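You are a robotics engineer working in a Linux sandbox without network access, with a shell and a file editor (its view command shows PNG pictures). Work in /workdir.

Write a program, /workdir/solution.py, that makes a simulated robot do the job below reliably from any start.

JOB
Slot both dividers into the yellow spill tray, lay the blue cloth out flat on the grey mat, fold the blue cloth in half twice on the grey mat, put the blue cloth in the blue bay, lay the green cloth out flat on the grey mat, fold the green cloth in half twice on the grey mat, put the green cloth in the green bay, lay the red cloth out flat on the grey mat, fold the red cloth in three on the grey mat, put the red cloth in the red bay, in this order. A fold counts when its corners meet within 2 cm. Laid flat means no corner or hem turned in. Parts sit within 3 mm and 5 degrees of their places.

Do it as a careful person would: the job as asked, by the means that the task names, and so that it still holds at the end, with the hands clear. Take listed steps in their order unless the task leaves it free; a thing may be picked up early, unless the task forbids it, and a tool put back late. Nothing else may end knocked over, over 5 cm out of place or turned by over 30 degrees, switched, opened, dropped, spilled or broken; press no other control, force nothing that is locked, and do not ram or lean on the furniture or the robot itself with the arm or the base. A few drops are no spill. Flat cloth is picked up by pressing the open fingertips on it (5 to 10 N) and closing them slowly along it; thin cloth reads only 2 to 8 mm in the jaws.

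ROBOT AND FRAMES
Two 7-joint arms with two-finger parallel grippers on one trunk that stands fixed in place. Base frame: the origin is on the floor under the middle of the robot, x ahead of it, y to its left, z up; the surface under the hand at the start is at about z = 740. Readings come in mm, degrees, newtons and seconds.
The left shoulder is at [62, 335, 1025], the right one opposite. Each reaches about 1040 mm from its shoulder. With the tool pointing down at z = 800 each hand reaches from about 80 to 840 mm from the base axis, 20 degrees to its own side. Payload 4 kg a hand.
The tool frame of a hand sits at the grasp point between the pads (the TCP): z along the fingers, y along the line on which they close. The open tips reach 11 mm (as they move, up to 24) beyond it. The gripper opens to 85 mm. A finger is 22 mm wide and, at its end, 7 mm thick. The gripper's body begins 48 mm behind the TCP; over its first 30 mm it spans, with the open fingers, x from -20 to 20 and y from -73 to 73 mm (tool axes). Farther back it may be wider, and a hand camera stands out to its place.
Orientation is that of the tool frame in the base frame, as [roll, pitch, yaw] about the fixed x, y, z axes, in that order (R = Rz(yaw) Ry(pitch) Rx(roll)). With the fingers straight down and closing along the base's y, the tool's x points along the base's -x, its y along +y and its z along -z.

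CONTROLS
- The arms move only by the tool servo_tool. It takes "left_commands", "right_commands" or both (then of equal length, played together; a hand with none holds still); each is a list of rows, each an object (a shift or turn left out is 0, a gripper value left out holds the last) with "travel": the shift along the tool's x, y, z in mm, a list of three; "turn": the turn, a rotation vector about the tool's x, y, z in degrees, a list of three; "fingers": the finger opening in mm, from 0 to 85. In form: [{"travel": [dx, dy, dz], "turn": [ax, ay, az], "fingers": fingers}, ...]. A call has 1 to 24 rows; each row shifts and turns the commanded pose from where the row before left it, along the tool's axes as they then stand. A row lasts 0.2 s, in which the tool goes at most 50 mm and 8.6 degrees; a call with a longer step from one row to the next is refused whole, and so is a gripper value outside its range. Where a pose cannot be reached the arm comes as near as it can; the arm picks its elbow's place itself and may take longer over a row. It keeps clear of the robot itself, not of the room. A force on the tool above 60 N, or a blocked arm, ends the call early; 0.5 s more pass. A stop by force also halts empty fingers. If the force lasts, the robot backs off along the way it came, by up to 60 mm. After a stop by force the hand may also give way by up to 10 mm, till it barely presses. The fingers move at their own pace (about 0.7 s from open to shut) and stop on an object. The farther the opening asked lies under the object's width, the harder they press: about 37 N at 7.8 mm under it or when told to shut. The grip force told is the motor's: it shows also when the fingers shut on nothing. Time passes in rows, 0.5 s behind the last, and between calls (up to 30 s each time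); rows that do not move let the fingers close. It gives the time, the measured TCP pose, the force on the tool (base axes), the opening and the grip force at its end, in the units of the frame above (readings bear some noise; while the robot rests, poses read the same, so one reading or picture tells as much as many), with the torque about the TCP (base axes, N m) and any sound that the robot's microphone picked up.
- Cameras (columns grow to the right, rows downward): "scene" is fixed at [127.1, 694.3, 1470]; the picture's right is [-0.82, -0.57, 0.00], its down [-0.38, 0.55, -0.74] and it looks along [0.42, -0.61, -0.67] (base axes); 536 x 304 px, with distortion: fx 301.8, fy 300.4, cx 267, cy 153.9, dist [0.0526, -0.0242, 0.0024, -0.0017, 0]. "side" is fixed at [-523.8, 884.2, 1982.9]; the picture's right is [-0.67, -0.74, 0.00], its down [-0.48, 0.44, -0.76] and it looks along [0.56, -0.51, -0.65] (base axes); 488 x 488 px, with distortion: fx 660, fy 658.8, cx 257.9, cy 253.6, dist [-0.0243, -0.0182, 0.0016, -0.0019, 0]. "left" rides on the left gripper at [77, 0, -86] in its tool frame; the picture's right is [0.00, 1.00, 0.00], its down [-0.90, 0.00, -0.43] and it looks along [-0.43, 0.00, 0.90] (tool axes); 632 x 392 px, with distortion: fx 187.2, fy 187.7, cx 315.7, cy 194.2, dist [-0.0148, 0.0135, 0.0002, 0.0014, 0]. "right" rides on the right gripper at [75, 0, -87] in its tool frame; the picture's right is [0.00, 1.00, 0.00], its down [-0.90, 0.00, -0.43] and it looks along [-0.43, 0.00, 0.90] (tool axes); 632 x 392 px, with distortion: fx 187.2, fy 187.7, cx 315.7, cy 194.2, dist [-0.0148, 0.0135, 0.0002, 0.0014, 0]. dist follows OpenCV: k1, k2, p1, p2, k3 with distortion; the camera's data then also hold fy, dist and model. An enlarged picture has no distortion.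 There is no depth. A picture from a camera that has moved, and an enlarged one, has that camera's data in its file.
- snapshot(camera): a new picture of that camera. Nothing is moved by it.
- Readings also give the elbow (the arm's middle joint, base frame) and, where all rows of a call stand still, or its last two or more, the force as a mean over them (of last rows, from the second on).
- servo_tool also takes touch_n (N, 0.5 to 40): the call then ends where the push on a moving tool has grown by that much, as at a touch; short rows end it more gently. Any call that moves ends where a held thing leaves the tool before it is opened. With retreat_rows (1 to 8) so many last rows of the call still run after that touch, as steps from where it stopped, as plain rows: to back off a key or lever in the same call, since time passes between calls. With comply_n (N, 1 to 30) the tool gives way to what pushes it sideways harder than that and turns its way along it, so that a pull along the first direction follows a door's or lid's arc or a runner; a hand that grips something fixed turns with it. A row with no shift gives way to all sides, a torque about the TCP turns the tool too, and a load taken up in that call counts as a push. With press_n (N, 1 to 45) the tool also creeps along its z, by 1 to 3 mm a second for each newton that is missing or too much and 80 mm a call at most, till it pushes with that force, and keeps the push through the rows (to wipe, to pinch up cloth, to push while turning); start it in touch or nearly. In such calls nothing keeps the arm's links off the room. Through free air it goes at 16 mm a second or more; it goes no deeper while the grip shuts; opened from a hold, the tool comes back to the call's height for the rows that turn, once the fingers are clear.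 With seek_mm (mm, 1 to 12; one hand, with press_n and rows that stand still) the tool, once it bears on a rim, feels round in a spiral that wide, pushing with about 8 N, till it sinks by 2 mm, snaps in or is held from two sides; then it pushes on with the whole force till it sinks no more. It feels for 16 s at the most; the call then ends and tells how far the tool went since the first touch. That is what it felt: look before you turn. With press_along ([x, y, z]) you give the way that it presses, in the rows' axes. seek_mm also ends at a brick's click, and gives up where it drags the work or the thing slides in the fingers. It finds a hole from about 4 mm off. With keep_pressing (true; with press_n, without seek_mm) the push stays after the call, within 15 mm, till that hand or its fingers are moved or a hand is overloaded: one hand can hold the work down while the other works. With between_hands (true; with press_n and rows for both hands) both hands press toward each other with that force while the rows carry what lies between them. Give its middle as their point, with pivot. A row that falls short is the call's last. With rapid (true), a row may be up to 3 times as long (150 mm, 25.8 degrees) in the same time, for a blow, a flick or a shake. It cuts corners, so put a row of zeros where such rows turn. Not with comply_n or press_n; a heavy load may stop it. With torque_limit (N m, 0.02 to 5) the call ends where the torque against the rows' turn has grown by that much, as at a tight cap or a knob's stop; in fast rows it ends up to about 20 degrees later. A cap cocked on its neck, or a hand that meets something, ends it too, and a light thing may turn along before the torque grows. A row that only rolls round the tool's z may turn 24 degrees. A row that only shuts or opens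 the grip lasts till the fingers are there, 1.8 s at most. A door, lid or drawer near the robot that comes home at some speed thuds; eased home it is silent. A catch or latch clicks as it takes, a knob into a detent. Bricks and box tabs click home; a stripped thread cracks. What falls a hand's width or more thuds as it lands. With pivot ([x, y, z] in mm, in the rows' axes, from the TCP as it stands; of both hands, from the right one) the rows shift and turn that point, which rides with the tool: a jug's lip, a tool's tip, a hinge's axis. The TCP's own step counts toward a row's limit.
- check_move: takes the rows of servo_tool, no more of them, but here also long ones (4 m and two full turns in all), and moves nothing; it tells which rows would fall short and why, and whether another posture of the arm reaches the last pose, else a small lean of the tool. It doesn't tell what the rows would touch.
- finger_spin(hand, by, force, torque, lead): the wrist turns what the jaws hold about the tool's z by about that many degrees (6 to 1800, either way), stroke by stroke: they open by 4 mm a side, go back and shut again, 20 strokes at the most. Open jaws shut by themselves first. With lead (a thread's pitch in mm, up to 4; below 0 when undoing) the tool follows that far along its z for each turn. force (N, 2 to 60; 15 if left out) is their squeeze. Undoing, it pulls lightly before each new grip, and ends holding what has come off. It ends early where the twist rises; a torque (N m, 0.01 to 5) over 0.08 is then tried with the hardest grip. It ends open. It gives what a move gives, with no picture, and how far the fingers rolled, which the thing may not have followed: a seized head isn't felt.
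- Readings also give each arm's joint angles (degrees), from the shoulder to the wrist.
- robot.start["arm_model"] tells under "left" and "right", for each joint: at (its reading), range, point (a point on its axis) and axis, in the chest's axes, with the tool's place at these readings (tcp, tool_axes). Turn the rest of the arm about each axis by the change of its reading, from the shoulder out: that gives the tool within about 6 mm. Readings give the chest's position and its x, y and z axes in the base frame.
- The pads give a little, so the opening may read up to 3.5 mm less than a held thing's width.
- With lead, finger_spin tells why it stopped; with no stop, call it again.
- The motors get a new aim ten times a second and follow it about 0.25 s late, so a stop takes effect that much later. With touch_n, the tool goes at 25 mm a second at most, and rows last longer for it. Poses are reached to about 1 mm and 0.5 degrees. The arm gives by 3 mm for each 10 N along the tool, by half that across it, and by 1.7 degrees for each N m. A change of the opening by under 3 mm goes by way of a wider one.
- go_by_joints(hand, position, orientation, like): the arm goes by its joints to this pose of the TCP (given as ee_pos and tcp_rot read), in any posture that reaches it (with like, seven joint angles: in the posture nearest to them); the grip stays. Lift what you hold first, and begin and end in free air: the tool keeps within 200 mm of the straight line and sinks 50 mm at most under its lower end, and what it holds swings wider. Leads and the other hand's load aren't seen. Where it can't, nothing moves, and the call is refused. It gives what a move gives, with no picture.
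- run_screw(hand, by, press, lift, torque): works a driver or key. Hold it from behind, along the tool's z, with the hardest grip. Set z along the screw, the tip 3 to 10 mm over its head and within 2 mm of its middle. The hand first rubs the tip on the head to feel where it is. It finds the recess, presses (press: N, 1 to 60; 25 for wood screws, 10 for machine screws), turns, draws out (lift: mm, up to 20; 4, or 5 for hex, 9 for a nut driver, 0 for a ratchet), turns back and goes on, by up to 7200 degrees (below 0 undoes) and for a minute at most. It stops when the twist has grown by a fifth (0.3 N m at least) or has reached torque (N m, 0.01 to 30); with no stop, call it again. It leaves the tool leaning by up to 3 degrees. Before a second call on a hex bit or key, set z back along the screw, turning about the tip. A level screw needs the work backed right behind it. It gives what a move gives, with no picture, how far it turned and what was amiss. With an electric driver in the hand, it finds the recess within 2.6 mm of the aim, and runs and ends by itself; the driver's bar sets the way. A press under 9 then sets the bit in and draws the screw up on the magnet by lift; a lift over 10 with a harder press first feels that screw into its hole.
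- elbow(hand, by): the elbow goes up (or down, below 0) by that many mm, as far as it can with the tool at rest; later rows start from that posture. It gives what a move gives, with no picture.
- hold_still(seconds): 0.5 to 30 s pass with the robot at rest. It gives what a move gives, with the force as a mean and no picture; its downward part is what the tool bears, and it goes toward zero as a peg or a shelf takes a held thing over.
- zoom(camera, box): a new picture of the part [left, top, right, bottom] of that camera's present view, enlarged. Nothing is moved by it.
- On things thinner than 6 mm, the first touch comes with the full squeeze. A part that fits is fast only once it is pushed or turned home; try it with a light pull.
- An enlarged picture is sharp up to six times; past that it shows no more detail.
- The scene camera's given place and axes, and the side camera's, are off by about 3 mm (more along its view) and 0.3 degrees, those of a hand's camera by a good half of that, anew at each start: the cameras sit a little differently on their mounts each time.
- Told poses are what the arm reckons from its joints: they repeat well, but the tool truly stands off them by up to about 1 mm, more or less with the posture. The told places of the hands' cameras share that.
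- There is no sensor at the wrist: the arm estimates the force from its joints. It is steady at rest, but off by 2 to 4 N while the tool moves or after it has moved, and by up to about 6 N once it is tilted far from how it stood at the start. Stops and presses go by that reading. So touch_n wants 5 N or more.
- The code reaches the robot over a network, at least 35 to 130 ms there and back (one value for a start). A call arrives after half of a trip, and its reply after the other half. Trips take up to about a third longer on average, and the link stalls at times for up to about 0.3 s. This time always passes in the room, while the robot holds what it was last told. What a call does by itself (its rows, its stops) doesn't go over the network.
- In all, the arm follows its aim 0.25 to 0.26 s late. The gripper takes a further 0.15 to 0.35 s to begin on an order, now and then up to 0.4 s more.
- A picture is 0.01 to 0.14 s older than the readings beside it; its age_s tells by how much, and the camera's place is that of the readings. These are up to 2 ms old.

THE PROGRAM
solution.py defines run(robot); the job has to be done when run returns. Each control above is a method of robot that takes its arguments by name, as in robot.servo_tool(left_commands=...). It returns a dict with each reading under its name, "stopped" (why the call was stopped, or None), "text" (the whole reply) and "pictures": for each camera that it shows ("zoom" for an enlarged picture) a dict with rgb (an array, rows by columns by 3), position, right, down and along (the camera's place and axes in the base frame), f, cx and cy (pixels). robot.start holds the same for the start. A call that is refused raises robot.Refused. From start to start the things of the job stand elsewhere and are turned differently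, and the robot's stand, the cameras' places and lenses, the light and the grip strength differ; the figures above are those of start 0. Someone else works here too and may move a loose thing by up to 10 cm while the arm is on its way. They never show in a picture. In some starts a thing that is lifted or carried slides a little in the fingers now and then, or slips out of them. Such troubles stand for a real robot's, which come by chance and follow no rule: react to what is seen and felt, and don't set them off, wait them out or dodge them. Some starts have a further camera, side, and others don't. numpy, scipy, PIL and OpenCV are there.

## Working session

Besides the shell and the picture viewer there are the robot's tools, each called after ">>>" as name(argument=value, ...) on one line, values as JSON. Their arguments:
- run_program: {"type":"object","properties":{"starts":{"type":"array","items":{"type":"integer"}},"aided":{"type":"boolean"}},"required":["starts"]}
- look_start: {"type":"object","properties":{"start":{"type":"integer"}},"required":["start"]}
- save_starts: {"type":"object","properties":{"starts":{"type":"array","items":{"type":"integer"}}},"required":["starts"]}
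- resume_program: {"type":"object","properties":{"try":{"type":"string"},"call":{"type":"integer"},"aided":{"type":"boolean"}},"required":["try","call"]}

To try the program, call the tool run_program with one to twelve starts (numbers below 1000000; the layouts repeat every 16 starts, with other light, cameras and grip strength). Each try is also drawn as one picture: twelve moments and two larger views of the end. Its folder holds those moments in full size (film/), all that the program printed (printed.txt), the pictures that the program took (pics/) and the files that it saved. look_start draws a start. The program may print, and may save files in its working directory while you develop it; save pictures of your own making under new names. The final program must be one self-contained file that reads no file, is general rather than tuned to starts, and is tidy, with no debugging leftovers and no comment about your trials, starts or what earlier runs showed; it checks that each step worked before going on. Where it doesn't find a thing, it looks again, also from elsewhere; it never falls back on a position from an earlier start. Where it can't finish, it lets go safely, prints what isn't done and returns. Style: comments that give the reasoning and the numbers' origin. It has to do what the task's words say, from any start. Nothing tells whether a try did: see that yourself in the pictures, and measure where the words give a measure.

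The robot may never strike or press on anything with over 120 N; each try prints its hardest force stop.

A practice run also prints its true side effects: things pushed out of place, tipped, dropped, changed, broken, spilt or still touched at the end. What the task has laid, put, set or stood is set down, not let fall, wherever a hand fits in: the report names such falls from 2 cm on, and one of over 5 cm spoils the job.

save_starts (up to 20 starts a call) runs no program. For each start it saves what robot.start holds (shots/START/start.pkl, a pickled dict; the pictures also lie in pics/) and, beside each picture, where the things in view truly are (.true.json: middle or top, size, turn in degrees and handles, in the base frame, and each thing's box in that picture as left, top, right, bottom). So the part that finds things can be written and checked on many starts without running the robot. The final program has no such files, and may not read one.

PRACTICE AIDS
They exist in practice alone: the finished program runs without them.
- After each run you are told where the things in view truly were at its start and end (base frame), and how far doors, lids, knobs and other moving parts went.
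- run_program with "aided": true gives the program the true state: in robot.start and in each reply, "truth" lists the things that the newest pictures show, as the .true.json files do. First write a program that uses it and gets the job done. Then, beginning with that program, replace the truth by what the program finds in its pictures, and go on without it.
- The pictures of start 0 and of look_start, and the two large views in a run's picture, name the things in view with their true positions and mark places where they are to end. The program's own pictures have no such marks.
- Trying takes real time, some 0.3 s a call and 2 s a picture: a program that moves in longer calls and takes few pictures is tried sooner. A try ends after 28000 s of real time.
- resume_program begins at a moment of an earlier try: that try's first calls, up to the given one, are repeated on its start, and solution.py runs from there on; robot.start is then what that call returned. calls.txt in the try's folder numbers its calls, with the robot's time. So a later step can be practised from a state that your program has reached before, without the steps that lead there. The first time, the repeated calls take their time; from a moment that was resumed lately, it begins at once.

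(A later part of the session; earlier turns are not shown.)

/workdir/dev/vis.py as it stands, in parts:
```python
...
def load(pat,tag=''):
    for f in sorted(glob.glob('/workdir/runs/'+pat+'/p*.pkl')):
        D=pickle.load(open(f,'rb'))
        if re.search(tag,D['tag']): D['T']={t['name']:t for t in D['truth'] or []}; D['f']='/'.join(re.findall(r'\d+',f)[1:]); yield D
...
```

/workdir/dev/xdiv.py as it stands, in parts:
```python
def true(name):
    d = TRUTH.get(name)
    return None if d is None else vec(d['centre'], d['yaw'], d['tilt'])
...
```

```bash
cd /workdir && cat dev/b_cloth_see.py dev/c_room.py
```

```text
# ---------------------------------------------------------------- seeing cloth

def tints(rgb):
    """Log colour ratios red/green and blue/green, with the cast of the white and grey surfaces taken out."""
    logs = np.log(cv2.GaussianBlur(rgb.astype(np.float32), (0, 0), 0.7) + 6)
    ratios = np.stack([logs[..., 0] - logs[..., 1], logs[..., 2] - logs[..., 1]], -1)
    plain = (np.abs(ratios) < 0.3).all(-1) & (rgb[..., 1] > 60) & (rgb.max(-1) < 250)
    return ratios - (np.median(ratios[plain], axis=0) if plain.sum() > 100 else 0)


def colour_strength(rgb, colour):
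    """How strongly each pixel shows the colour: near 0 on table and mat, near 1 on the thing."""
    red, blue = np.moveaxis(tints(rgb), -1, 0)
    if colour == 'blue':
        return np.minimum((blue - red) / 1.1, np.minimum(-red / 0.45, blue / 0.25))
    if colour == 'green':
        return np.minimum(-red / 0.6, -blue / 0.35)
    if colour == 'red':
        return np.minimum(red / 0.85, (red + 2 * blue) / 0.6)
    return np.minimum(-blue / 0.8, (red + 0.3) / 0.3) * (red < -blue)


def resample(points, spacing):
    closed = np.vstack([points, points[:1]])
    run = vec(0, np.cumsum(np.linalg.norm(np.diff(closed, axis=0), axis=1)))
    at = np.linspace(0, run[-1], max(int(run[-1] / spacing), 8), endpoint=False)
    return np.stack([np.interp(at, run, closed[:, k]) for k in (0, 1)], -1)


def fit_line(points):
    """Middle, direction (first point to last) and greatest deviation of the best line."""
    middle = points.mean(0)
    direction = np.linalg.svd(points - middle, full_matrices=False)[2][0]
    direction = direction * np.sign(direction @ (points[-1] - points[0]) + 1e-9)
    return middle, direction, np.abs((points - middle) @ normal(direction)).max()


def crossing(p, u, q, v):
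    return p + u * ((q - p) @ normal(v)) / (u @ normal(v) + 1e-12)


class Shape:
    """A cloth's outline on the table: points 1 mm apart, counter-clockwise seen from above."""

    def __init__(self, plan, mask, mat):
        self.plan, self.mask = plan, mask
        contour = max(cv2.findContours(mask.astype(np.uint8), cv2.RETR_EXTERNAL, cv2.CHAIN_APPROX_NONE)[0], key=len)
        points = ndimage.gaussian_filter1d(plan.to_mm(contour[:, 0]), 1.2, axis=0, mode='wrap')
        area = cv2.contourArea(points.astype(np.float32), True)
        self.outline = resample(points if area > 0 else points[::-1], 1.)
        self.area = abs(area)
        self.centre = plan.xy[mask].mean(0)
        tangent = np.roll(self.outline, -6, 0) - np.roll(self.outline, 6, 0)
        self.inward = np.stack([-tangent[:, 1], tangent[:, 0]], -1) / (np.linalg.norm(tangent, axis=1)[:, None] + 1e-9)
        self.shadow = self._shadow(mat)
        self.whole = plan.seen[ndimage.binary_dilation(mask, iterations=3)].all()
        self.corners = self._corners()
        self.quad = self._quad()
        self.sides = np.linalg.norm(np.roll(self.quad, -1, 0) - self.quad, axis=1)
        self.missing = np.linalg.norm(self.outline - self.quad[:, None], axis=2).min(1)

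    def brightness(self, grid):
        return sample(self.plan.pic, np.dstack([grid, np.full(grid.shape[:2], self.plan.z)]))[0].astype(float).sum(-1) + 1

    def _shadow(self, mat):
        """How much darker the ground is just beside the outline than 15 mm out. A single layer
        lying flat casts next to no shadow; a fold stands some mm high and does."""
        off_mat = (np.abs(self.plan.xy - mat[:2]) - MAT / 2).max(-1)
        grey = self.plan.rgb.astype(float).sum(-1) + 1
        free = self.plan.seen & (ndimage.distance_transform_edt(~self.mask) * self.plan.cell > 12)
        inside, outside = (grey[free & (np.abs(off_mat - d) < 4)] for d in (-9, 9))
        darker = np.median(inside) / np.median(outside) if min(len(inside), len(outside)) > 200 else 1.
        grid = self.outline[:, None] - vec(2.5, 3.5, 4.5, 14, 16, 18)[:, None] * self.inward[:, None]
        off_mat = (np.abs(grid - mat[:2]) - MAT / 2).max(-1)
        grey = self.brightness(grid) / np.where(off_mat < 0, darker, 1)
        shadow = 1 - grey[:, :3].mean(1) / np.median(grey[:, 3:], axis=1)
        # At the mat's border the ground's own brightness is in doubt.
        shadow[(np.abs(off_mat[:, [1, 4]]) < 4).any(1)] = 0.04
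        return ndimage.median_filter(shadow, 21, mode='wrap')

    def span(self, index, start, end):
        return np.arange(index + start, index + end, np.sign(end - start)) % len(self.outline)

    def bend(self, reach):
        before, after = self.outline - np.roll(self.outline, reach, 0), np.roll(self.outline, -reach, 0) - self.outline
        return np.degrees(np.arctan2(before[:, 0] * after[:, 1] - before[:, 1] * after[:, 0], (before * after).sum(1)))

    def _corners(self):
        """The outline's convex corners. The cloth's own are sharp right angles that cast no shadow;
        where a fold meets a hem, one side has a shadow or the angle is another."""
        bend = self.bend(8)
        turning = bend + self.bend(4)
        found = []
        for i in np.flatnonzero((turning == ndimage.maximum_filter1d(turning, 21, mode='wrap')) & (bend > 28)):
            (p, u, _), (q, v, _) = (fit_line(self.outline[self.span(i, 3 * w, 22 * w)]) for w in (-1, 1))
            tip = crossing(p, u, q, v)
            if norm(tip - self.outline[i]) > 12:
                tip = self.outline[i]
            angle = np.degrees(np.arccos(np.clip(u @ v, -1, 1)))
            blunt = np.linalg.norm(self.outline[self.span(i, -6, 7)] - tip, axis=1).min()
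            shadow = max(self.shadow[(i + 17 * w) % len(bend)] for w in (-1, 1))
            hems = {}
            for w in (-1, 1):
                way = self.span(i, 12 * w, 330 * w)
                ends = (np.abs(bend[way]) > 24) | (self.shadow[way] > 0.16)
                hems[w] = 12 + int(np.argmax(ends) if ends.any() else len(way))
            doubt = max(abs(angle - 91) / 12, shadow / 0.1, blunt / 2.5, 22 / min(hems.values()))
            found.append(dict(index=i, tip=tip, sides={-1: u, 1: v}, angle=angle, hems=hems, doubt=doubt))
        return found

    def _quad(self):
        """The four-sided figure that the middle parts of the outline's sides span, counter-clockwise."""
        quad = cv2.boxPoints(cv2.minAreaRect(self.outline.astype(np.float32))).astype(float)
        quad = quad if cv2.contourArea(quad.astype(np.float32), True) > 0 else quad[::-1]
        lines = []
        for a, b in zip(quad, np.roll(quad, -1, 0)):
            run, depth = (self.outline - a) @ unit(b - a) / norm(b - a), (self.outline - a) @ normal(unit(b - a))
            points = self.outline[(np.abs(run - 0.5) < 0.38) & (depth < 30) & (self.inward @ normal(unit(b - a)) > 0.7)]
            if len(points) < 20:
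                return quad
            line = cv2.fitLine(points.astype(np.float32), cv2.DIST_HUBER, 1., 0.01, 0.01)[:, 0].astype(float)
            lines.append((line[2:], line[:2]))
        return np.array([crossing(*lines[k - 1], *lines[k]) for k in range(4)])

    def edge(self, direction):
        """The quad's corners, beginning with the two of the side that faces this way."""
        return np.roll(self.quad, -int(np.argmax((self.quad + np.roll(self.quad, -1, 0)) @ direction)), 0)

    def extent(self, direction):
        """How far the outline spans along the side that faces this way, and square to it."""
        a, b = self.edge(direction)[:2]
        return np.ptp(self.outline @ np.column_stack([unit(b - a), normal(unit(b - a))]), axis=0)


def find_cloth(pic, colour, centre, mat, keep_out=None):
    """The largest patch of the colour round the centre, or None. keep_out masks places by their xy."""
    plan = Plan(pic, centre[:2] - 300, centre[:2] + 300, centre[2], 0.5)
    mask = (plan.map(colour_strength(pic['rgb'], colour)) > 0.42) & plan.seen
    if keep_out is not None:
        mask &= ~keep_out(plan.xy)
    mask = cv2.morphologyEx(mask.astype(np.uint8), cv2.MORPH_CLOSE, np.ones((5, 5)))
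    labels, count = ndimage.label(ndimage.binary_fill_holes(mask))
    if not count:
        return None
    sizes = np.bincount(labels.ravel())[1:] * plan.cell ** 2
    # Even a tight heap covers a tenth of the cloth's area.
    return Shape(plan, labels == sizes.argmax() + 1, mat) if sizes.max() > 3000 else None


# ---------------------------------------------------------------- the workplace

class Room:
    """Where the mat, the tray and its bays are, and how the hands go about above them."""

    def __init__(self, rig):
        self.rig = rig
        self.mat = self.tray = None
        self.labels = {}

    # -- going about

    def park(self, hand):
        """Beside the mat, out of the other hand's way and view."""
        middle = 0 if self.mat is None else self.mat[1]
        return vec(420, middle + (340 if hand == 'left' else -380), TABLE + 220), hand_down(0)

    def travel(self, poses, fingers=None):
        """Go to the poses through free air; a hand with none is parked."""
        rig = self.rig
        poses = {h: poses.get(h) or self.park(h) for h in HANDS}
        ways = {h: [pose] for h, pose in poses.items()}
        # Hands that are close together part before they turn, and turn before they come together.
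        for end in ({h: (rig.pos(h), rig.rot(h)) for h in HANDS}, poses):
            between = (end['left'][0] - end['right'][0])[:2]
            if norm(between) < 200:
                for h, side in zip(HANDS, (1, -1)):
                    pos, rot = end[h]
                    places = [pos + vec(side * (a * unit(between) + b * Y), 20) for a, b in ((50, 50), (25, 70), (0, 70), (0, 0))]
                    ways[h].insert(-1, (next((p for p in places if rig.reaches(h, p, rot)), pos), rot))
        return rig.move(ways, fingers=fingers)

    def present(self, hand, pose):
        """Bring the hand's camera to a view. The elbows wander as the arms work, and are put back up here."""
        poses = {h: pose if h == hand else self.park(h) for h in HANDS}
        self.travel(poses)
        for h in HANDS:
            if abs(self.rig.reply[h + '_joint angles'][2]) > 25:
                self.rig.reset_posture(h, *poses[h])

    def approach(self, poses, fingers):
        """Come down on the poses from above. Tells whether the hands got there."""
        rig = self.rig
        self.travel({h: (vec(pos[:2], max(pos[2], TABLE + 96)), rot) for h, (pos, rot) in poses.items()}, fingers)
        if any(norm((rig.pos(h) - pos)[:2]) > 8 for h, (pos, _) in poses.items()):
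            return False
        rig.move(poses)
        return all(norm((rig.pos(h) - pos)[:2]) < 8 for h, (pos, _) in poses.items())

    # -- looking about

    def search(self, spot, near):
        """What spot(picture) finds in the wide views over the table, beginning at `near`; one by one."""
        views = [vec(x, y) for x in (420, 600, 790) for y in (-250, 230)]
        for point in [vec(near)] + sorted(views, key=lambda p: norm(p - near)):
            hand = 'left' if point[1] > -60 else 'right'
            try:
                self.present(hand, self.rig.view_pose(hand, vec(point, TABLE), 450, 0))
            except Trouble:
                continue
            found = spot(self.rig.wide_view(hand))
            if found is not None:
                yield found

    def view_mat(self, place, side):
        self.present('left', self.rig.view_pose('left', vec(place[:2], MAT_TOP), 400, side))
        return spot_mat(self.rig.close_up('left', ring(place, 215, MAT_TOP)))

    def find_mat(self):
        """Two opposite views give the mat's true place, and so the error of the camera that is to measure the cloths."""
        rig = self.rig
        for place in self.search(spot_mat, vec(self.tray[0], self.tray[1] + TRAY[1])):
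            first, second = (self.view_mat(place, rig.outward('left', place) + side) for side in (-90, 90))
            if first is not None and second is not None and norm(first - second) < 20:
                self.mat = (first + second)[:2] / 2
                rig.trim['left'] = rig.rot('left').T @ (vec(self.mat, MAT_TOP) - second)
                return
        raise Trouble('the mat is not to be seen')

    def view_tray(self, place, side):
        """A picture of the whole tray from above, and the tray's place by it (None if it isn't there)."""
        rig = self.rig
        self.present('right', rig.view_pose('right', vec(place[:2], RIM), 360, side))
        pic = rig.close_up('right', block(place, vec(TRAY + 24, 0), RIM))
        guess = spot_tray(pic)
        place, share = fit_tray(pic, place if guess is None else guess)
        return pic, place[:3] if share > 0.7 else None

    def find_tray(self):
        """The camera sits a mm or two off its told place, which cancels between two opposite views.
        Returns the last picture and the tray's place as that shows it."""
        known = [] if self.tray is None else [self.tray]
        for place in itertools.chain(known, self.search(spot_tray, known[0][:2] if known else vec(450, -250))):
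            first = self.view_tray(place, -90)[1]
            if first is not None:
                pic, second = self.view_tray(first, 90)
                if second is not None and norm(first - second) < 12:
                    self.tray = (first + second) / 2
                    return pic, second
        raise Trouble('the tray is not to be seen')

    def read_labels(self, pic, seen):
        """Each bay has a label of its colour in its middle."""
        plan = Plan(pic, seen[:2] - TRAY / 2, seen[:2] + TRAY / 2, FLOOR, 1.)
        for colour in CLOTHS:
            points = largest_patch(plan, ndimage.binary_fill_holes(plan.map(colour_strength(pic['rgb'], colour)) > 0.42), 1000)
            if points is None:
                raise Trouble('the %s bay is not to be seen' % colour)
            self.labels[colour] = (points.mean(0) - seen[:2]) @ turn_about(UP, seen[2])[:2, :2]

    def in_tray(self, offset, tray=None):
        tray = self.tray if tray is None else tray
        return tray[:2] + turn_about(UP, tray[2])[:2, :2] @ offset

    def over_tray(self, xy):
        return (np.abs((xy - self.tray[:2]) @ turn_about(UP, self.tray[2])[:2, :2]) < TRAY / 2 + 4).all(-1)

    def survey(self):
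        for h in HANDS:
            self.rig.reset_posture(h, *self.park(h))
        self.read_labels(*self.find_tray())
        self.find_mat()
```

```bash
cd /workdir && cat dev/dbg.py dev/xlib.py dev/xroom.py dev/xdiv.py dev/x16.py dev/b.sh dev/ops.py dev/trace.py dev/show.py
```

```text
# ======== DEV ONLY
import pickle, time, os, re, traceback, glob, json
np.set_printoptions(precision=1, suppress=True, linewidth=200)
TRUTH = {}; T0 = time.time(); NPIC = [0]; TAG = ['']
LOG = open('log.txt', 'w')
def log(*a):
    print('%4.0f' % (time.time() - T0), *a, file=LOG, flush=True)
_call = Rig.call
def call(self, control, **kw):
    r = _call(self, control, **kw)
    self.n = getattr(self, 'n', 0) + 1
    for t in r.get('truth') or []: TRUTH[t['name']] = t
    ex = [l for l in r['text'].split('\n') if not l.startswith(('left_', 'right_', 'chest', 'time_s', 'taken', 'stops so')) and 'joints allow' not in l and 'of its own' not in l and 'hardest press' not in l]
    if control in ('zoom', 'snapshot'):
        pic = list(r['pictures'].values())[0]
        pickle.dump(dict(pic=pic, truth=r.get('truth'), tag=TAG[0], reply={k: v for k, v in self.reply.items() if k not in ('pictures', 'text', 'truth')}), open('p%03d.pkl' % self.n, 'wb'))
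        log('#%d' % self.n, control, kw['camera'], TAG[0])
    else:
        hs = [h for h in HANDS if h + '_commands' in kw or kw.get('hand') == h]
        log('#%d' % self.n, 't=%.1f' % r['time_s'], {k: v for k, v in kw.items() if 'commands' not in k and k not in ('position', 'orientation', 'like')} or '', *['%s p=%s F=%s gap=%s q=%s' % (h[0].upper(), self.pos(h), self.force(h), self.gap(h), np.round(r[h + '_joint angles']).astype(int)) for h in hs], ('!! ' + ' | '.join(ex)) if ex else '')
    return r
Rig.call = call
def dev_start(robot):
    if 'arm_model' not in robot.start:
        log('resumed', list(robot.start))
    for t in robot.start.get('truth') or []: TRUTH[t['name']] = t
    log(os.getcwd())
def tc(c): return np.array(TRUTH[c + ' cloth']['own_corners'], float)
def grasp_pose(rig, h, xy, closing, z, prefer=None):
    out = rig.outward(h, xy)
    prefer = out if prefer is None else prefer
    side = prefer + wrap(closing + 90 - prefer, 180)
    for lean in (0, 6, 12, 18, 24, 30):
        rot = hand_down(side, lean, out)
        pos = vec(xy, z) - 24 * rot[:, 2]
        if rig.reaches(h, pos, rot): return pos, rot
    raise Trouble('reach')
def pinch(rig, spec, width=40, force=7, prefer={}, z=741, lean=None):
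    G = {h: grasp_pose(rig, h, xy, c, z, prefer.get(h)) for h, (xy, c) in spec.items()}
    if lean:
        G = {h: (p + 24 * r[:, 2] - 24 * (tipped(*lean) @ r)[:, 2] + [0, 0, 11 * np.sin(np.radians(abs(lean[0])))], tipped(*lean) @ r) for h, (p, r) in G.items()}
    rig.move({h: [(vec(p[:2], max(830, min(rig.pos(h)[2], 880))), r), (p + [0, 0, 2], r)] for h, (p, r) in G.items()}, fingers=width)
    rig.set_fingers(spec, *[width] * 6, press_n=force)
    rig.play({h: [{'fingers': 0., 'travel': [0, 0, .01]}] + [{'travel': [0, 0, .01]}] * 4 for h in spec}, press_n=force)
def look(rig, c, X, half=190, h='left'):
    o = 'right' if h == 'left' else 'left'
    rig.move({h: rig.view_pose(h, X, 400, 0), o: (vec(X[0], X[1] - 280 * (1 if o == 'right' else -1), 930), hand_down(0))}, fingers=85)
    p = rig.close_up(h, ring(X, half, 741)); K = tc(c); log(c, K.tolist(), TRUTH[c + ' cloth']['lies_open'], TRUTH[c + ' cloth']['top_z'], 'edges', np.linalg.norm(K - np.roll(K, 1, 0), axis=1))
    return p
def intool(rig, c, hs):
    K = tc(c)
    log('   corner in tool', *['%s %s' % (h, rig.rot(h).T @ (K[np.argmin(np.linalg.norm(K - rig.pos(h), axis=1))] - rig.pos(h))) for h in hs])
def startno(): return int(re.findall(r'\d+', os.getcwd())[-1])
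def state(c, shape=None):
    K = tc(c); log('STATE', TRUTH[c + ' cloth']['lies_open'], TRUTH[c + ' cloth']['top_z'], 'edges', np.linalg.norm(K - np.roll(K, 1, 0), axis=1).round(), 'diag', round(norm(K[0] - K[2])), round(norm(K[1] - K[3])), K.astype(int).tolist())
    if shape: log('SEEN', round(shape.area), shape.sides.round(), shape.missing.round(), shape.quad.round().astype(int).tolist(), 'EXT', shape.extent(X).round())
def op(s):
    TAG[0] = s; log('OP', s)
def make_rig(robot):
    dev_start(robot)
    if robot.start['time_s'] < 0.5: return Rig(robot)
    class S: pass
    s = S(); s.start = pickle.load(open('/workdir/shots/%d/start.pkl' % int(re.findall(r'start(\d+)', os.getcwd())[-1]), 'rb'))
    rig = Rig(s); rig.robot, rig.reply = robot, robot.start
    for f in glob.glob('/workdir/shots/%d/pics/*.true.json' % int(re.findall(r'start(\d+)', os.getcwd())[-1])):
        for t in json.load(open(f))['things']: TRUTH.setdefault(t['name'], t)
    return rig
def variant():
    n = 0
    while True:
        try: os.close(os.open('/tmp/var%d' % n, os.O_CREAT | os.O_EXCL)); return n
        except FileExistsError: n += 1

SIZES = CLOTHS
def hook(cls, name, before=None, after=None):
    f = getattr(cls, name)
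    def g(self, *a, **k):
        if before: before(self, *a, **k)
        r = f(self, *a, **k)
        if after: after(self, r, *a, **k)
        return r
    setattr(cls, name, g)
hook(Cloth, 'look', after=lambda s, r, *a, **k: state(s.colour, r))
hook(Cloth, 'plan', after=lambda s, r, *a: log('PLAN', r and [(h, round(np.degrees(np.arccos(min(-p[0][1][2, 2], 1))))) for h, (g, p) in r[0].items()]))
hook(Cloth, 'lay', before=lambda s, g, d, hem: op('lay%d%s' % (d, 'W' if hem else '')))
hook(Cloth, 'drag_out', before=lambda s, *a: op('single'))
hook(Cloth, 'smooth', before=lambda s, a: op('smooth%d' % len(a)))
hook(Cloth, 'fold', before=lambda s, a, b, c, d, layers, *r: op('fold%d' % layers))
hook(Cloth, 'deliver', before=lambda s, *a: op('stow'))
hook(Cloth, 'seen_in_bay', after=lambda s, r: (state(s.colour, r), log('BAY', (tc(s.colour)[:, :2] - TRUTH[s.colour + ' bay']['top'][:2]).astype(int).tolist(), true('spill tray'))))
hook(Cloth, 'carry', after=lambda s, r, jobs, step: intool(s.rig, s.colour, list(jobs)))

def peek(rig, name, point=None, radius=150, hands=()):
    """dev pictures: scene zoom round a point, and zooms of the fingertips"""
    old = TAG[0]; TAG[0] = name
    if point is not None:
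        cam = SCENE[0]; uv = project(cam, np.vstack([ring(point, radius, point[2] - 40), ring(point, radius * .6, point[2] + 60)]))
        c = (uv.min(0) + uv.max(0)) / 2; hh = max(np.ptp(uv[:, 1]) / 2, np.ptp(uv[:, 0]) / 2 / 1.76); half = vec(hh * 1.76, hh)
        c = np.clip(c, half, vec(cam['rgb'].shape[1::-1]) - half)
        rig.call('zoom', camera='scene', box=np.round(vec(c - half, c + half)).astype(int).tolist())
    for h in hands:
        p = rig.pos(h) + 20 * rig.rot(h)[:, 2]
        rig.close_up(h, np.array([p + 55 * s * a for s in (1, -1) for a in rig.rot(h).T[:2]]))
    TAG[0] = old
SCENE = [None]
_mk = make_rig
def make_rig(robot):
    rig = _mk(robot)
    st = robot.start if robot.start['time_s'] < 0.5 else pickle.load(open('/workdir/shots/%d/start.pkl' % (int(re.findall(r'start(\d+)', os.getcwd())[-1])), 'rb'))
    SCENE[0] = st['pictures']['scene']
    return rig

def profile(rig, room, point, toward, hand='left', radius=75, elev=22, dist=190, tag='prof'):
    """dev: low view looking along the heading `toward`; fingers below the view"""
    for el in (elev, elev + 8, elev + 16, elev + 24):
        d = vec(np.cos(np.radians(el)) * along(toward), -np.sin(np.radians(el)))
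        for up in (0, 10, 20):
            rot = hand_down(toward + 180, 90 - el - 25 + up, toward) if up < 100 else None
            pos = point - dist * d - rot @ rig.mount[hand]['position']
            if rig.reaches(hand, pos, rot) and pos[2] > 775:
                rig.move({hand: [(pos + 80 * UP, rot), (pos, rot)]}, fingers=85)
                old = TAG[0]; TAG[0] = tag
                rig.close_up(hand, np.array([point + s * vec(radius * normal(along(toward)), 15) for s in (1, -1)])); TAG[0] = old
                rig.move({hand: (pos + 100 * UP, None)})
                return
    log('no profile')
def side_pose(rig, hand, point, toward, el=28, dist=300):
    for e in (el, el + 8, el + 16, el + 24):
        d = vec(np.cos(np.radians(e)) * along(toward), -np.sin(np.radians(e)))
        for up in (5, -5, -15):
            for flip in (0, 180):
                rot = hand_down(toward + flip, 90 - e + (up if flip == 0 else -25 - up), toward)
                pos = point - dist * d - rot @ rig.mount[hand]['position']
                if rig.reaches(hand, pos, rot) and pos[2] > 790: return pos, rot
    raise Trouble('no side pose')
def shot(rig, hand, point, radius, tag):
    old = TAG[0]; TAG[0] = tag
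    rig.close_up(hand, np.vstack([ring(point, radius, 741), point + 60 * UP])); TAG[0] = old

CUR = ['blue']
_call2 = Rig.call
def call3(self, control, **kw):
    r = _call2(self, control, **kw)
    if control == 'servo_tool' and CUR[0] and CUR[0] + ' cloth' in TRUTH: log('   K', tc(CUR[0]).astype(int).tolist())
    return r
Rig.call = call3
def profiles(rig, room, s, views, tag):
    """dev: low views of the lying cloth from the left/right"""
    for hand, toward in views:
        pts = s.outline; edge = pts[(pts @ along(toward)).argmin()]
        point = vec(s.centre + along(toward) * ((edge - s.centre) @ along(toward)), 748)
        try: pose = side_pose(rig, hand, point, toward, el=22, dist=280)
        except Trouble: continue
        room.travel({hand: (pose[0] + 60 * UP, pose[1])}, {hand: 85}); rig.move({hand: pose})
        old = TAG[0]; TAG[0] = tag; r = np.ptp(pts @ normal(along(toward))) / 2 + 8
        rig.close_up(hand, np.array([point + k * vec(r * normal(along(toward)), 15) for k in (1, -1)])); TAG[0] = old
        rig.move({hand: (pose[0] + 100 * UP, None)})
def true(name):
    d = TRUTH.get(name)
    return None if d is None else vec(d['centre'], d['yaw'], d['tilt'])
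def rel(D):
    t, d = true('spill tray'), true(D.name)
    return 'rel %s yaw %.0f tilt %.0f tray %s' % (vec(d[:2] - t[:2] - D.slot, d[2] - 764), wrap(d[3] - t[3] - 90 - D.turn, 180), d[4], t[[0, 1, 3]])
hook(Room, 'find_tray', after=lambda s, r: log('DIV tray err', s.tray - true('spill tray')[[0, 1, 3]] - [0, 0, 90]))
hook(Room, 'find_mat', after=lambda s, r: log('DIV mat err', s.mat - TRUTH['grey mat']['top'][:2], s.labels))
hook(Divider, 'locate', before=lambda s, *a: op('locate ' + s.name), after=lambda s, r, *a: log('DIV locate err', vec(r[:2] - true(s.name)[:2], wrap(r[2] - true(s.name)[3], 180)), true(s.name)))
hook(Divider, 'still_there', after=lambda s, r, *a: log('DIV there', r, true(s.name)))
hook(Divider, 'take', before=lambda s, *a: op('take'), after=lambda s, r, *a: log('DIV take', r, true(s.name)))
def _g(s, r):
    o = s.rig.pos('right') - s.rig.rot('right') @ s.in_hand[1].T @ s.in_hand[0]
    log('DIV gauge', r, 'hand', s.in_hand[0], 'pitch %.1f' % np.degrees(np.arcsin(s.in_hand[1][2, 0])), 'err', o + 20 * UP - true(s.name)[:3], 'tilt', true(s.name)[4])
hook(Divider, 'gauge', before=lambda s: op('gauge'), after=_g)
hook(Divider, 'insert', before=lambda s, a: op('insert'), after=lambda s, r, a: log('DIV insert', a, r, rel(s)))
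hook(Divider, 'press_home', after=lambda s, r: log('DIV home', r, round(s.rig.pos('right')[2] - 60 - TIP - 784, 1), rel(s)))
hook(Divider, 'seen_in_tray', after=lambda s, r: log('DIV seen', r))
def dividers(rig, room):
    return [Divider(rig, room, 'long divider', 338, (0, -16), 0, 23, 2), Divider(rig, room, 'short divider', 163, (0, 68.5), -90, 0, 0)]
def run(robot):
    rig = make_rig(robot); room = Room(rig); CUR[0] = None
    try:
        op('survey'); room.survey(); log('DIV trim', rig.trim['left'])
        for d in dividers(rig, room): d.slot_in()
        log('DIV DONE')
    except Trouble as e: log('DIV TROUBLE', e); print(e); return
    for c in CLOTHS:
        if rig.reply['time_s'] > 800: break
        op('begin ' + c); C = Cloth(rig, room, c); CUR[0] = c
        try: C.put_away()
        except Trouble as e: log('!! TROUBLE', e); print(e); break
    room.travel({})
cd /workdir; cat dev/a_core.py dev/b_cloth_see.py dev/c_see.py dev/c_room.py dev/e_div.py dev/d_cloth.py dev/dbg.py dev/xlib.py dev/xroom.py dev/xdiv.py dev/$1.py > solution.py; (cd /tmp; python3 -c "exec(open('/workdir/solution.py').read())"); date
import sys,re,json,numpy as np
# one line per start, one field per operation
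for d in sys.argv[1:]:
    t=open(d+'/log.txt').read(); print('\n==',d.split('/')[-1],re.findall(r't=([\d.]+)',t)[-1:],end=' ')
    for blk in t.split(' OP ')[1:]:
        name=blk.split('\n')[0]
        if name.startswith(('survey','locate','take','gauge','insert')): continue
        plan=re.findall(r'PLAN (.*)',blk)
        if plan and plan[-1]=="None" and not name.startswith(('fold','stow')) and 'STATE' not in blk: continue
        pr=[l for l in blk.split(' corner in tool')[0].split('\n') if 'press_n' in l]
        gaps=re.findall(r'gap=([\d.]+)',pr[-1]) if pr and not name.startswith('smooth') else ''
        st=re.findall(r'STATE (\S+) (\S+) .*(\[\[.*\]\])',blk); seen=re.findall(r'SEEN (\d+) (\[.*?\]) (\[.*?\]).*EXT (\[.*?\])',blk)
        pl=''.join(h[0].upper()+n for h,n in re.findall(r"'(\w+)', (\d+)",plan[-1])) or 'NOPLAN' if plan else ''
        out=[name,pl,*gaps,'>']; nums=lambda x: re.sub(r'[\[\].]','',x).split()
        if st:
            K=np.array(json.loads(st[0][2])); out+=[st[0][0]]
            D=np.sort(np.linalg.norm(K[:,None,:2]-K[:,:2],axis=2)[np.triu_indices(4,1)]).round().astype(int); D3=np.sort(np.linalg.norm(K[:,None]-K,axis=2)[np.triu_indices(4,1)]).round().astype(int)
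            if float(st[0][0])>.9 or name.startswith(('fold','stow')): out+=['z',*(K[:,2]-741)]
            if name.startswith(('fold','stow')): out+=['d',*(D[:4] if D[-1]>150 else [D[-1],'3d',D3[-1]])]
            if seen and float(st[0][0])>.85: out+=['|',*nums(seen[0][1]),'m',*nums(seen[0][2])]
            elif seen and name.startswith(('fold','stow')): out+=['| e',*nums(seen[0][3])]
        print('\n ' if name.startswith('begin') else '',*out,*['!'+re.sub(r'stopped in row \d+ |the ','',x)[:40] for x in re.findall(r'!! (.*)',blk) if 'held thing' not in x and 'as much as' not in x and 'hardest' not in x],end=';')
print()
import sys,re,json,numpy as np
# trace.py opname rundirs: corner offsets of each fold in the fold's own frame (along travel, outward, z), call by call
np.set_printoptions(linewidth=220)
for d in sys.argv[2:]:
    t=open(d+'/log.txt').read(); blks=t.split(' OP ')
    for bi,blk in enumerate(blks):
        if not blk.startswith(sys.argv[1]) or 'corner in tool' not in blk: continue
        L=blk.split('\n'); Ks=[];P=[]
        for i,l in enumerate(L):
            if re.match(r' *\d+ +K \[',l):
                Ks.append(np.array(json.loads(l.split('K ')[1]),float)); P.append(L[i-1])
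        K0=Ks[0]; mv=np.linalg.norm(Ks[-1]-K0,axis=1); m=np.argsort(-mv)[:2]; s=[k for k in range(4) if k not in m]
        a=(Ks[-1]-K0)[m,:2].mean(0); a/=np.linalg.norm(a); n=np.array([-a[1],a[0]])
        m=sorted(m,key=lambda k:K0[k,:2]@n); s=sorted(s,key=lambda k:K0[k,:2]@n)
        print(d.split('start')[1],bi,'dir',a.round(),'z0',K0[m,2]-741,K0[s,2]-741,end=' ')
        ci=[i for i,l in enumerate(L) if 'corner in tool' in l][0]; first=sum(1 for l in L[:ci] if re.match(r' *\d+ +K \[',l))-1
        print(re.findall(r'gap=([\d.]+)',P[first]),end=' ')
        for j in (first,first+2,-3):
            K=Ks[j]; print('|',*['%3d,%3d,%2d'%((K[i]-K[k])[:2]@a,(K[i]-K[k])[:2]@n,K[i,2]-741) for i,k in zip(m,s)],end=' ')
        print('| base',*['%d'%((Ks[-1][k]-K0[k])[:2]@a) for k in s])
import sys,pickle,glob,os; sys.path.insert(0,'/workdir/dev')
from a_core import *
# usage: show.py cols size files...   (map view: far = up, left = left)
cols,size=int(sys.argv[1]),int(sys.argv[2]); ims=[]
for f in sys.argv[3:]:
    D=pickle.load(open(f,'rb')); p=D['pic']
    if os.environ.get('RAW'):
        im=p['rgb'][...,::-1].copy()
        if p['down'][2]>.7: im=im[::-1,::-1].copy()
        im=cv2.resize(im,(size,size*392//632),interpolation=cv2.INTER_AREA)
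    else:
        H,W=p['rgb'].shape[:2]
        ray=p['along']+p['right']*(W/2-p['cx'])/p['f']+p['down']*(H/2-p['cy'])/p['f']
        t=(741-p['position'][2])/ray[2]; c=p['position']+t*ray; half=float(os.environ.get('HALF',0)) or abs(t)*H/p['f']/2*1.05
        pl=Plan(p,c[:2]-half,c[:2]+half,742,2*half/size)
        im=np.ascontiguousarray((pl.rgb*pl.seen[...,None])[:size,:size].transpose(1,0,2)[::-1,::-1,::-1])
        for t in D.get('truth') or []:
            if 'own_corners' in t:
                for k,X in enumerate(np.array(t['own_corners'],float)):
                    X=p['position']+(X-p['position'])*(742-p['position'][2])/(X[2]-p['position'][2])
                    u=pl.to_px(X); q=(int(size-1-u[1]),int(size-1-u[0]))
                    cv2.circle(im,q,6,(0,255,255),1); cv2.putText(im,str(k),(q[0]+6,q[1]-6),0,.45,(0,255,255),1)
    s=f.split('/')[-2].split('_')[-1][5:]+':'+f.split('/')[-1][1:-4]+' '+str(D.get('tag',''))
    cv2.putText(im,s,(3,14),0,0.45,(0,0,0),3);cv2.putText(im,s,(3,14),0,0.45,(255,255,255),1)
    ims.append(im)
H=max(i.shape[0] for i in ims);W=max(i.shape[1] for i in ims)
m=np.zeros(((len(ims)+cols-1)//cols*H,cols*W,3),np.uint8)
for k,i in enumerate(ims): m[k//cols*H:k//cols*H+i.shape[0],k%cols*W:k%cols*W+i.shape[1]]=i
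cv2.imwrite('/tmp/m.png',m)
```

```bash
cd /workdir && ls runs | tail -20 && python3 dev/trace.py fold2 runs/032_* && python3 dev/trace.py fold4 runs/032_* && grep -h -B1 -A0 "corner in tool" runs/032_start1/log.txt | head -20; python3 - <<'E'
import json,glob
f=glob.glob('/workdir/shots/0/pics/*scene*.true.json')[0]
for t in json.load(open(f))['things']:
    if 'cloth' in t['name'] or 'bay' in t['name'] or 'mat' in t['name']: print(t)
E
```

```text
031_start23
031_start24
031_start26
031_start27
031_start28
031_start30
031_start31
031_start9
032_start0
032_start1
032_start11
032_start2
032_start20
032_start24
032_start28
032_start30
032_start4
032_start5
032_start7
032_start9
0 14 dir [-1.  0.] z0 [12.  7.] [3. 1.] ['3.2', '2.0'] | -31,  1,20 -21,  0,18 |   0,  5, 5  -4,  0, 9 |   4, 10, 4  -3,  0, 8 | base 1 0
1 19 dir [-1.  0.] z0 [ 1. 14.] [1. 9.] ['2.6', '3.5'] | -20,  3, 9 -26,  0,19 |  -7,  2,14  -9, -6, 7 |   4,  1,14  -3,-12, 6 | base -3 3
2 13 dir [-1.  0.] z0 [9. 1.] [2. 1.] ['2.0', '2.4'] | -27,  5,20 -24,-10,12 | -11,  0, 5  -9, -7,18 | -14,  0, 6   3, -6,15 | base 0 -2
20 19 dir [-0.  1.] z0 [6. 1.] [1. 2.] ['3.2', '2.4'] | -26,  8, 4 -26, -4,20 | -10,  7,24 -13, -3,13 |  12,  5, 6  -4, -2,16 | base 1 0
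20 31 dir [-1.  0.] z0 [11. 12.] [ 2. 14.] ['8.0', '2.0'] | -33, 16,17 -22,  1,20 | -15, 17,16 -16,  2, 8 | -10, 14, 9 -17,  4, 8 | base 0 7
24 15 dir [-0.  1.] z0 [ 4. 12.] [1. 2.] ['3.2', '3.2'] | -25,  4,14 -23,  3,18 |  -1,  4,16  -1,  3,16 |   5,  9, 8   7,  5, 3 | base 1 1
24 27 dir [-1. -0.] z0 [15.  7.] [3. 1.] ['2.2', '7.6'] | -27, 14,33 -25,-10,13 | -23, 15,45 -38, -8,19 | -43,  7, 3 -29, -3,14 | base 3 0
24 36 dir [-0.  1.] z0 [ 3. 13.] [1. 4.] ['3.2', '2.2'] | -24,  6,14 -26, -3,18 | -35,  4,18 -36, -1,13 | -31,  3, 4 -36, -1, 5 | base 0 0
28 14 dir [0. 1.] z0 [ 5. 15.] [3. 1.] ['2.7', '2.7'] | -26,  8, 4 -26,  4,20 | -17,  6,18  -6, -1, 3 |  -9,  4,13   0,  1, 3 | base -1 2
30 15 dir [-1. -0.] z0 [11.  1.] [2. 1.] ['2.9', '2.9'] | -25,  6,19 -27,-10, 6 |  -7,  6,20 -32, -9,11 |   9,  4, 1   4,-10,12 | base -2 0
30 25 dir [-1. -0.] z0 [12.  1.] [1. 1.] ['3.2', '2.9'] | -19,  9, 4 -24, -3,13 |  29,  9, 4  -5,  0,16 |  32, 14, 0   2,  0,14 | base -5 -3
30 35 dir [-1. -0.] z0 [15.  1.] [ 8. 30.] ['2.9', '2.3'] | -25,  6,19 -26,  8, 6 | -10,  3,10 -28,  9,14 |  -6, 12, 8 -18,  7,14 | base 15 24
4 20 dir [-1. -0.] z0 [13. 16.] [3. 1.] ['3.1', '3.6'] | -32,  0,25 -25, -2,21 |   3, -1, 1  -2,  1, 4 |  23,  4, 1 -10,  0, 4 | base 0 2
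4 28 dir [-1. -0.] z0 [14. 13.] [1. 1.] ['3.1', '2.9'] | -30, -4,27 -23,-22,23 | -10, -5, 3  -1, -6, 4 |   7,  0, 1  -3, -9, 4 | base 2 -4
5 16 dir [-0.  1.] z0 [10. 12.] [14. 12.] ['2.8', '2.0'] | -17,  0,15 -18,  0,18 |  -3,  3, 6   1, -2,12 |  -4,  2, 7   9, -1, 4 | base 20 0
5 24 dir [0. 1.] z0 [ 9. 11.] [12. 15.] ['2.8', '2.4'] | -28, 17,18 -25,  3,17 |  -5, 17,23   4,  2, 3 |   3,  6, 9  10,  2, 2 | base 2 -1
5 35 dir [-1. -0.] z0 [ 6. 14.] [4. 1.] ['3.2', '2.8'] | -24,  1,14 -26,  1,18 | -25,  2,19 -17,  0,22 |   5, 12, 1   1,  0, 2 | base 0 2
7 16 dir [-1.  0.] z0 [12. 12.] [ 1. 11.] ['3.1', '2.9'] | -28,  4,18 -21,  0,18 | -15,  5,20 -13, -3,20 |   4,  0, 2  25, -7, 0 | base -1 13
0 15 dir [0. 1.] z0 [8. 1.] [1. 4.] ['3.6', '8.5'] | -41,  4,18 -34,  4,12 |  -4,  1,22 -27, -1,23 |   1,  2,16 -18,  0,22 | base 0 9
1 20 dir [-0.  1.] z0 [6. 6.] [ 1. 13.] ['3.2', '9.6'] | -41, 16,24 -31,  4,15 |  -7, 16,23 -22,  1,20 |   1, 18,23  -5,  0,16 | base 0 3
2 14 dir [0. 1.] z0 [ 1. 15.] [5. 2.] ['6.9', '2.8'] | -36, -2, 8 -37, -4,30 | -21, -2,20   1, -4,14 |  -9,  4,17   4, -4, 7 | base 0 0
20 20 dir [-1. -0.] z0 [6. 1.] [ 2. 14.] ['4.0', '4.4'] | -49,  3,14 -33,  6,13 |  -1, -1,25 -23, 13,18 |   4, -6,19 -15,  9,20 | base 0 0
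24 16 dir [-1. -0.] z0 [10.  1.] [3. 1.] ['4.7', '3.2'] | -36,  5,36 -29, -4,10 |   0,  5,20 -23,  0,18 |  -1, -3, 8 -12, -7,26 | base 2 2
24 28 dir [-0.  1.] z0 [15.  1.] [7. 3.] ['3.2', '7.2'] | -32, 28,43 -43, -1, 8 |   5, 27,13 -34,  1,23 |   6, 24,10 -16,  3,21 | base 3 0
24 37 dir [ 1. -0.] z0 [8. 4.] [4. 1.] ['7.9', '3.2'] | -36,  7,37 -42, -2, 8 |  -4,  8,13 -34, -3,22 |  -3, 10, 9 -16, -2,16 | base 3 0
28 15 dir [-1.  0.] z0 [ 3. 14.] [1. 3.] ['4.3', '3.5'] | -33,  0, 9 -33,  0,18 | -28,  3,20 -14,  3,24 | -13,  2,20  -2,  2,21 | base 0 0
30 16 dir [-0.  1.] z0 [ 1. 12.] [2. 1.] ['3.2', '2.9'] | -37, -2,10 -32,-16,42 | -20, -3,22  11, -7,15 | -10,  0,18  11, -6, 6 | base 0 -1
30 26 dir [-0.  1.] z0 [ 1. 13.] [1. 0.] ['3.6', '3.2'] | -35, 16,10 -30, -3,19 | -22, 14,19   1, -6,17 |  -9, 15,16   9, -6,14 | base 0 4
4 21 dir [-0.  1.] z0 [5. 1.] [1. 1.] ['3.1', '3.1'] | -39, 10,40 -40,-18,12 |   2, 11,21 -24,-18,26 |  23, 22, 2  11,-11,16 | base 0 3
4 29 dir [-0.  1.] z0 [5. 1.] [3. 1.] ['5.2', '4.4'] | -35,  0,18 -36, -9,10 | -19, -2,22 -36,-11,20 | -11,  1,20 -15,-24,19 | base 4 0
5 25 dir [-1.  0.] z0 [9. 6.] [2. 6.] ['3.2', '2.8'] | -23,  1,21 -24, -3,17 |   6,  3,21 -10, -6,23 |  18,  1, 8  -1, -9,15 | base -5 0
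5 36 dir [-0.  1.] z0 [1. 1.] [1. 1.] ['4.1', '6.4'] | -40,  1, 6 -30, 12,19 | -27, -4,24   8, 11,22 |   6, 10,18  21, 15,13 | base 0 -1
7 17 dir [0. 1.] z0 [2. 0.] [1. 2.] ['7.7', '4.1'] | -34, -2,11 -43, 20,27 | -18, -4,18  -5, 15,12 |  -9,  1,15  -5, 14, 9 | base 0 1
 280    K [[616, 35, 742], [587, -64, 749], [377, -118, 744], [449, 31, 742]]
 280    corner in tool right [12.9 -0.9 21.8] left [42.  70.4 26.4]
--
 414    K [[337, -110, 742], [520, -41, 751], [572, 130, 745], [369, 129, 751]]
 414    corner in tool left [-2.2  0.3 24.2] right [12.3 52.4 14.8]
--
 511    K [[356, 136, 742], [611, 116, 744], [606, -78, 755], [372, -82, 744]]
 511    corner in tool right [26.9 -1.3 12.2] left [ 6.9 -0.8 24.8]
--
 602    K [[564, 131, 747], [348, 136, 742], [340, -115, 750], [569, -117, 746]]
 602    corner in tool left [ 5.5 -0.2 19.8] right [-14.4   0.5  21.2]
--
 733    K [[373, 135, 750], [353, 139, 742], [339, -113, 749], [365, -114, 760]]
 733    corner in tool right [14.4  0.5 11.1] left [-4.  -0.8 22.1]
--
 839    K [[348, 140, 757], [354, 140, 742], [344, 108, 756], [338, 98, 765]]
 839    corner in tool left [16.9 -1.6 20.4] right [-84.1  -1.2  59.8]
--
 983    K [[554, 206, 751], [450, 82, 765], [426, -104, 747], [387, 129, 747]]
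 983    corner in tool left [-2.  24.3 20.3]
{'name': 'blue cloth', 'centre': [387.0, 435.0, 757.0], 'corners': [[501.0, 435.0, 748.0], [359.0, 516.0, 762.0], [309.0, 440.0, 747.0], [398.0, 325.0, 743.0]], 'top_z': 795.0, 'own_corners': [[378.0, 500.0, 741.0], [314.0, 404.0, 743.0], [398.0, 325.0, 743.0], [471.0, 517.0, 741.0]], 'lies_open': 0.36, 'box': [191, 239, 271, 309]}
{'name': 'grey mat', 'top': [425.0, 60.0, 741.0], 'size': [330.0, 300.0], 'yaw': -90.0}
{'name': 'blue bay', 'top': [369.0, -222.0, 744.0], 'size': [164.0, 167.0], 'yaw': -90.0}
{'name': 'green cloth', 'centre': [704.0, 400.0, 755.0], 'corners': [[760.0, 340.0, 753.0], [756.0, 462.0, 742.0], [620.0, 463.0, 741.0], [600.0, 391.0, 743.0]], 'top_z': 788.0, 'own_corners': [[713.0, 438.0, 741.0], [775.0, 392.0, 741.0], [700.0, 462.0, 773.0], [620.0, 463.0, 741.0]], 'lies_open': 0.26, 'box': [135, 184, 191, 236]}
{'name': 'green bay', 'top': [540.0, -222.0, 744.0], 'size': [164.0, 167.0], 'yaw': -90.0}
{'name': 'red cloth', 'centre': [686.0, 115.0, 758.0], 'corners': [[771.0, 69.0, 741.0], [664.0, 231.0, 742.0], [611.0, 129.0, 760.0], [754.0, 19.0, 741.0]], 'top_z': 790.0, 'own_corners': [[669.0, 129.0, 741.0], [765.0, 20.0, 742.0], [666.0, 57.0, 781.0], [664.0, 231.0, 742.0]], 'lies_open': 0.27, 'box': [213, 141, 245, 183]}
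{'name': 'red bay', 'top': [455.0, -374.0, 744.0], 'size': [132.0, 338.0], 'yaw': -90.0}
```

```bash
cd /workdir && cat dev/pairs.py dev/pick.py; python3 dev/show.py 6 300 $(python3 dev/pairs.py 'fold' runs/032_start0 runs/032_start1 runs/032_start2 runs/032_start28 runs/032_start7 runs/032_start20 | tr ' ' '\n' | head -24)
```

```text
import sys,re
# pairs.py regex rundirs -> picture before and after each matching op
for d in sys.argv[2:]:
    last=None
    for blk in open(d+'/log.txt').read().split(' OP ')[1:]:
        z=re.findall(r'#(\d+) zoom',blk)
        if z and last and re.match(sys.argv[1],blk): print(d+'/p%03d.pkl'%last, d+'/p%03d.pkl'%int(z[-1]))
        if z: last=int(z[-1])
import sys,re
# pick.py regex rundirs -> zoom pickles following ops that match
for d in sys.argv[2:]:
    for blk in open(d+'/log.txt').read().split(' OP ')[1:]:
        z=re.findall(r'#(\d+) zoom',blk)
        if z and re.match(sys.argv[1],blk): print(d+'/p%03d.pkl'%int(z[0]))
```

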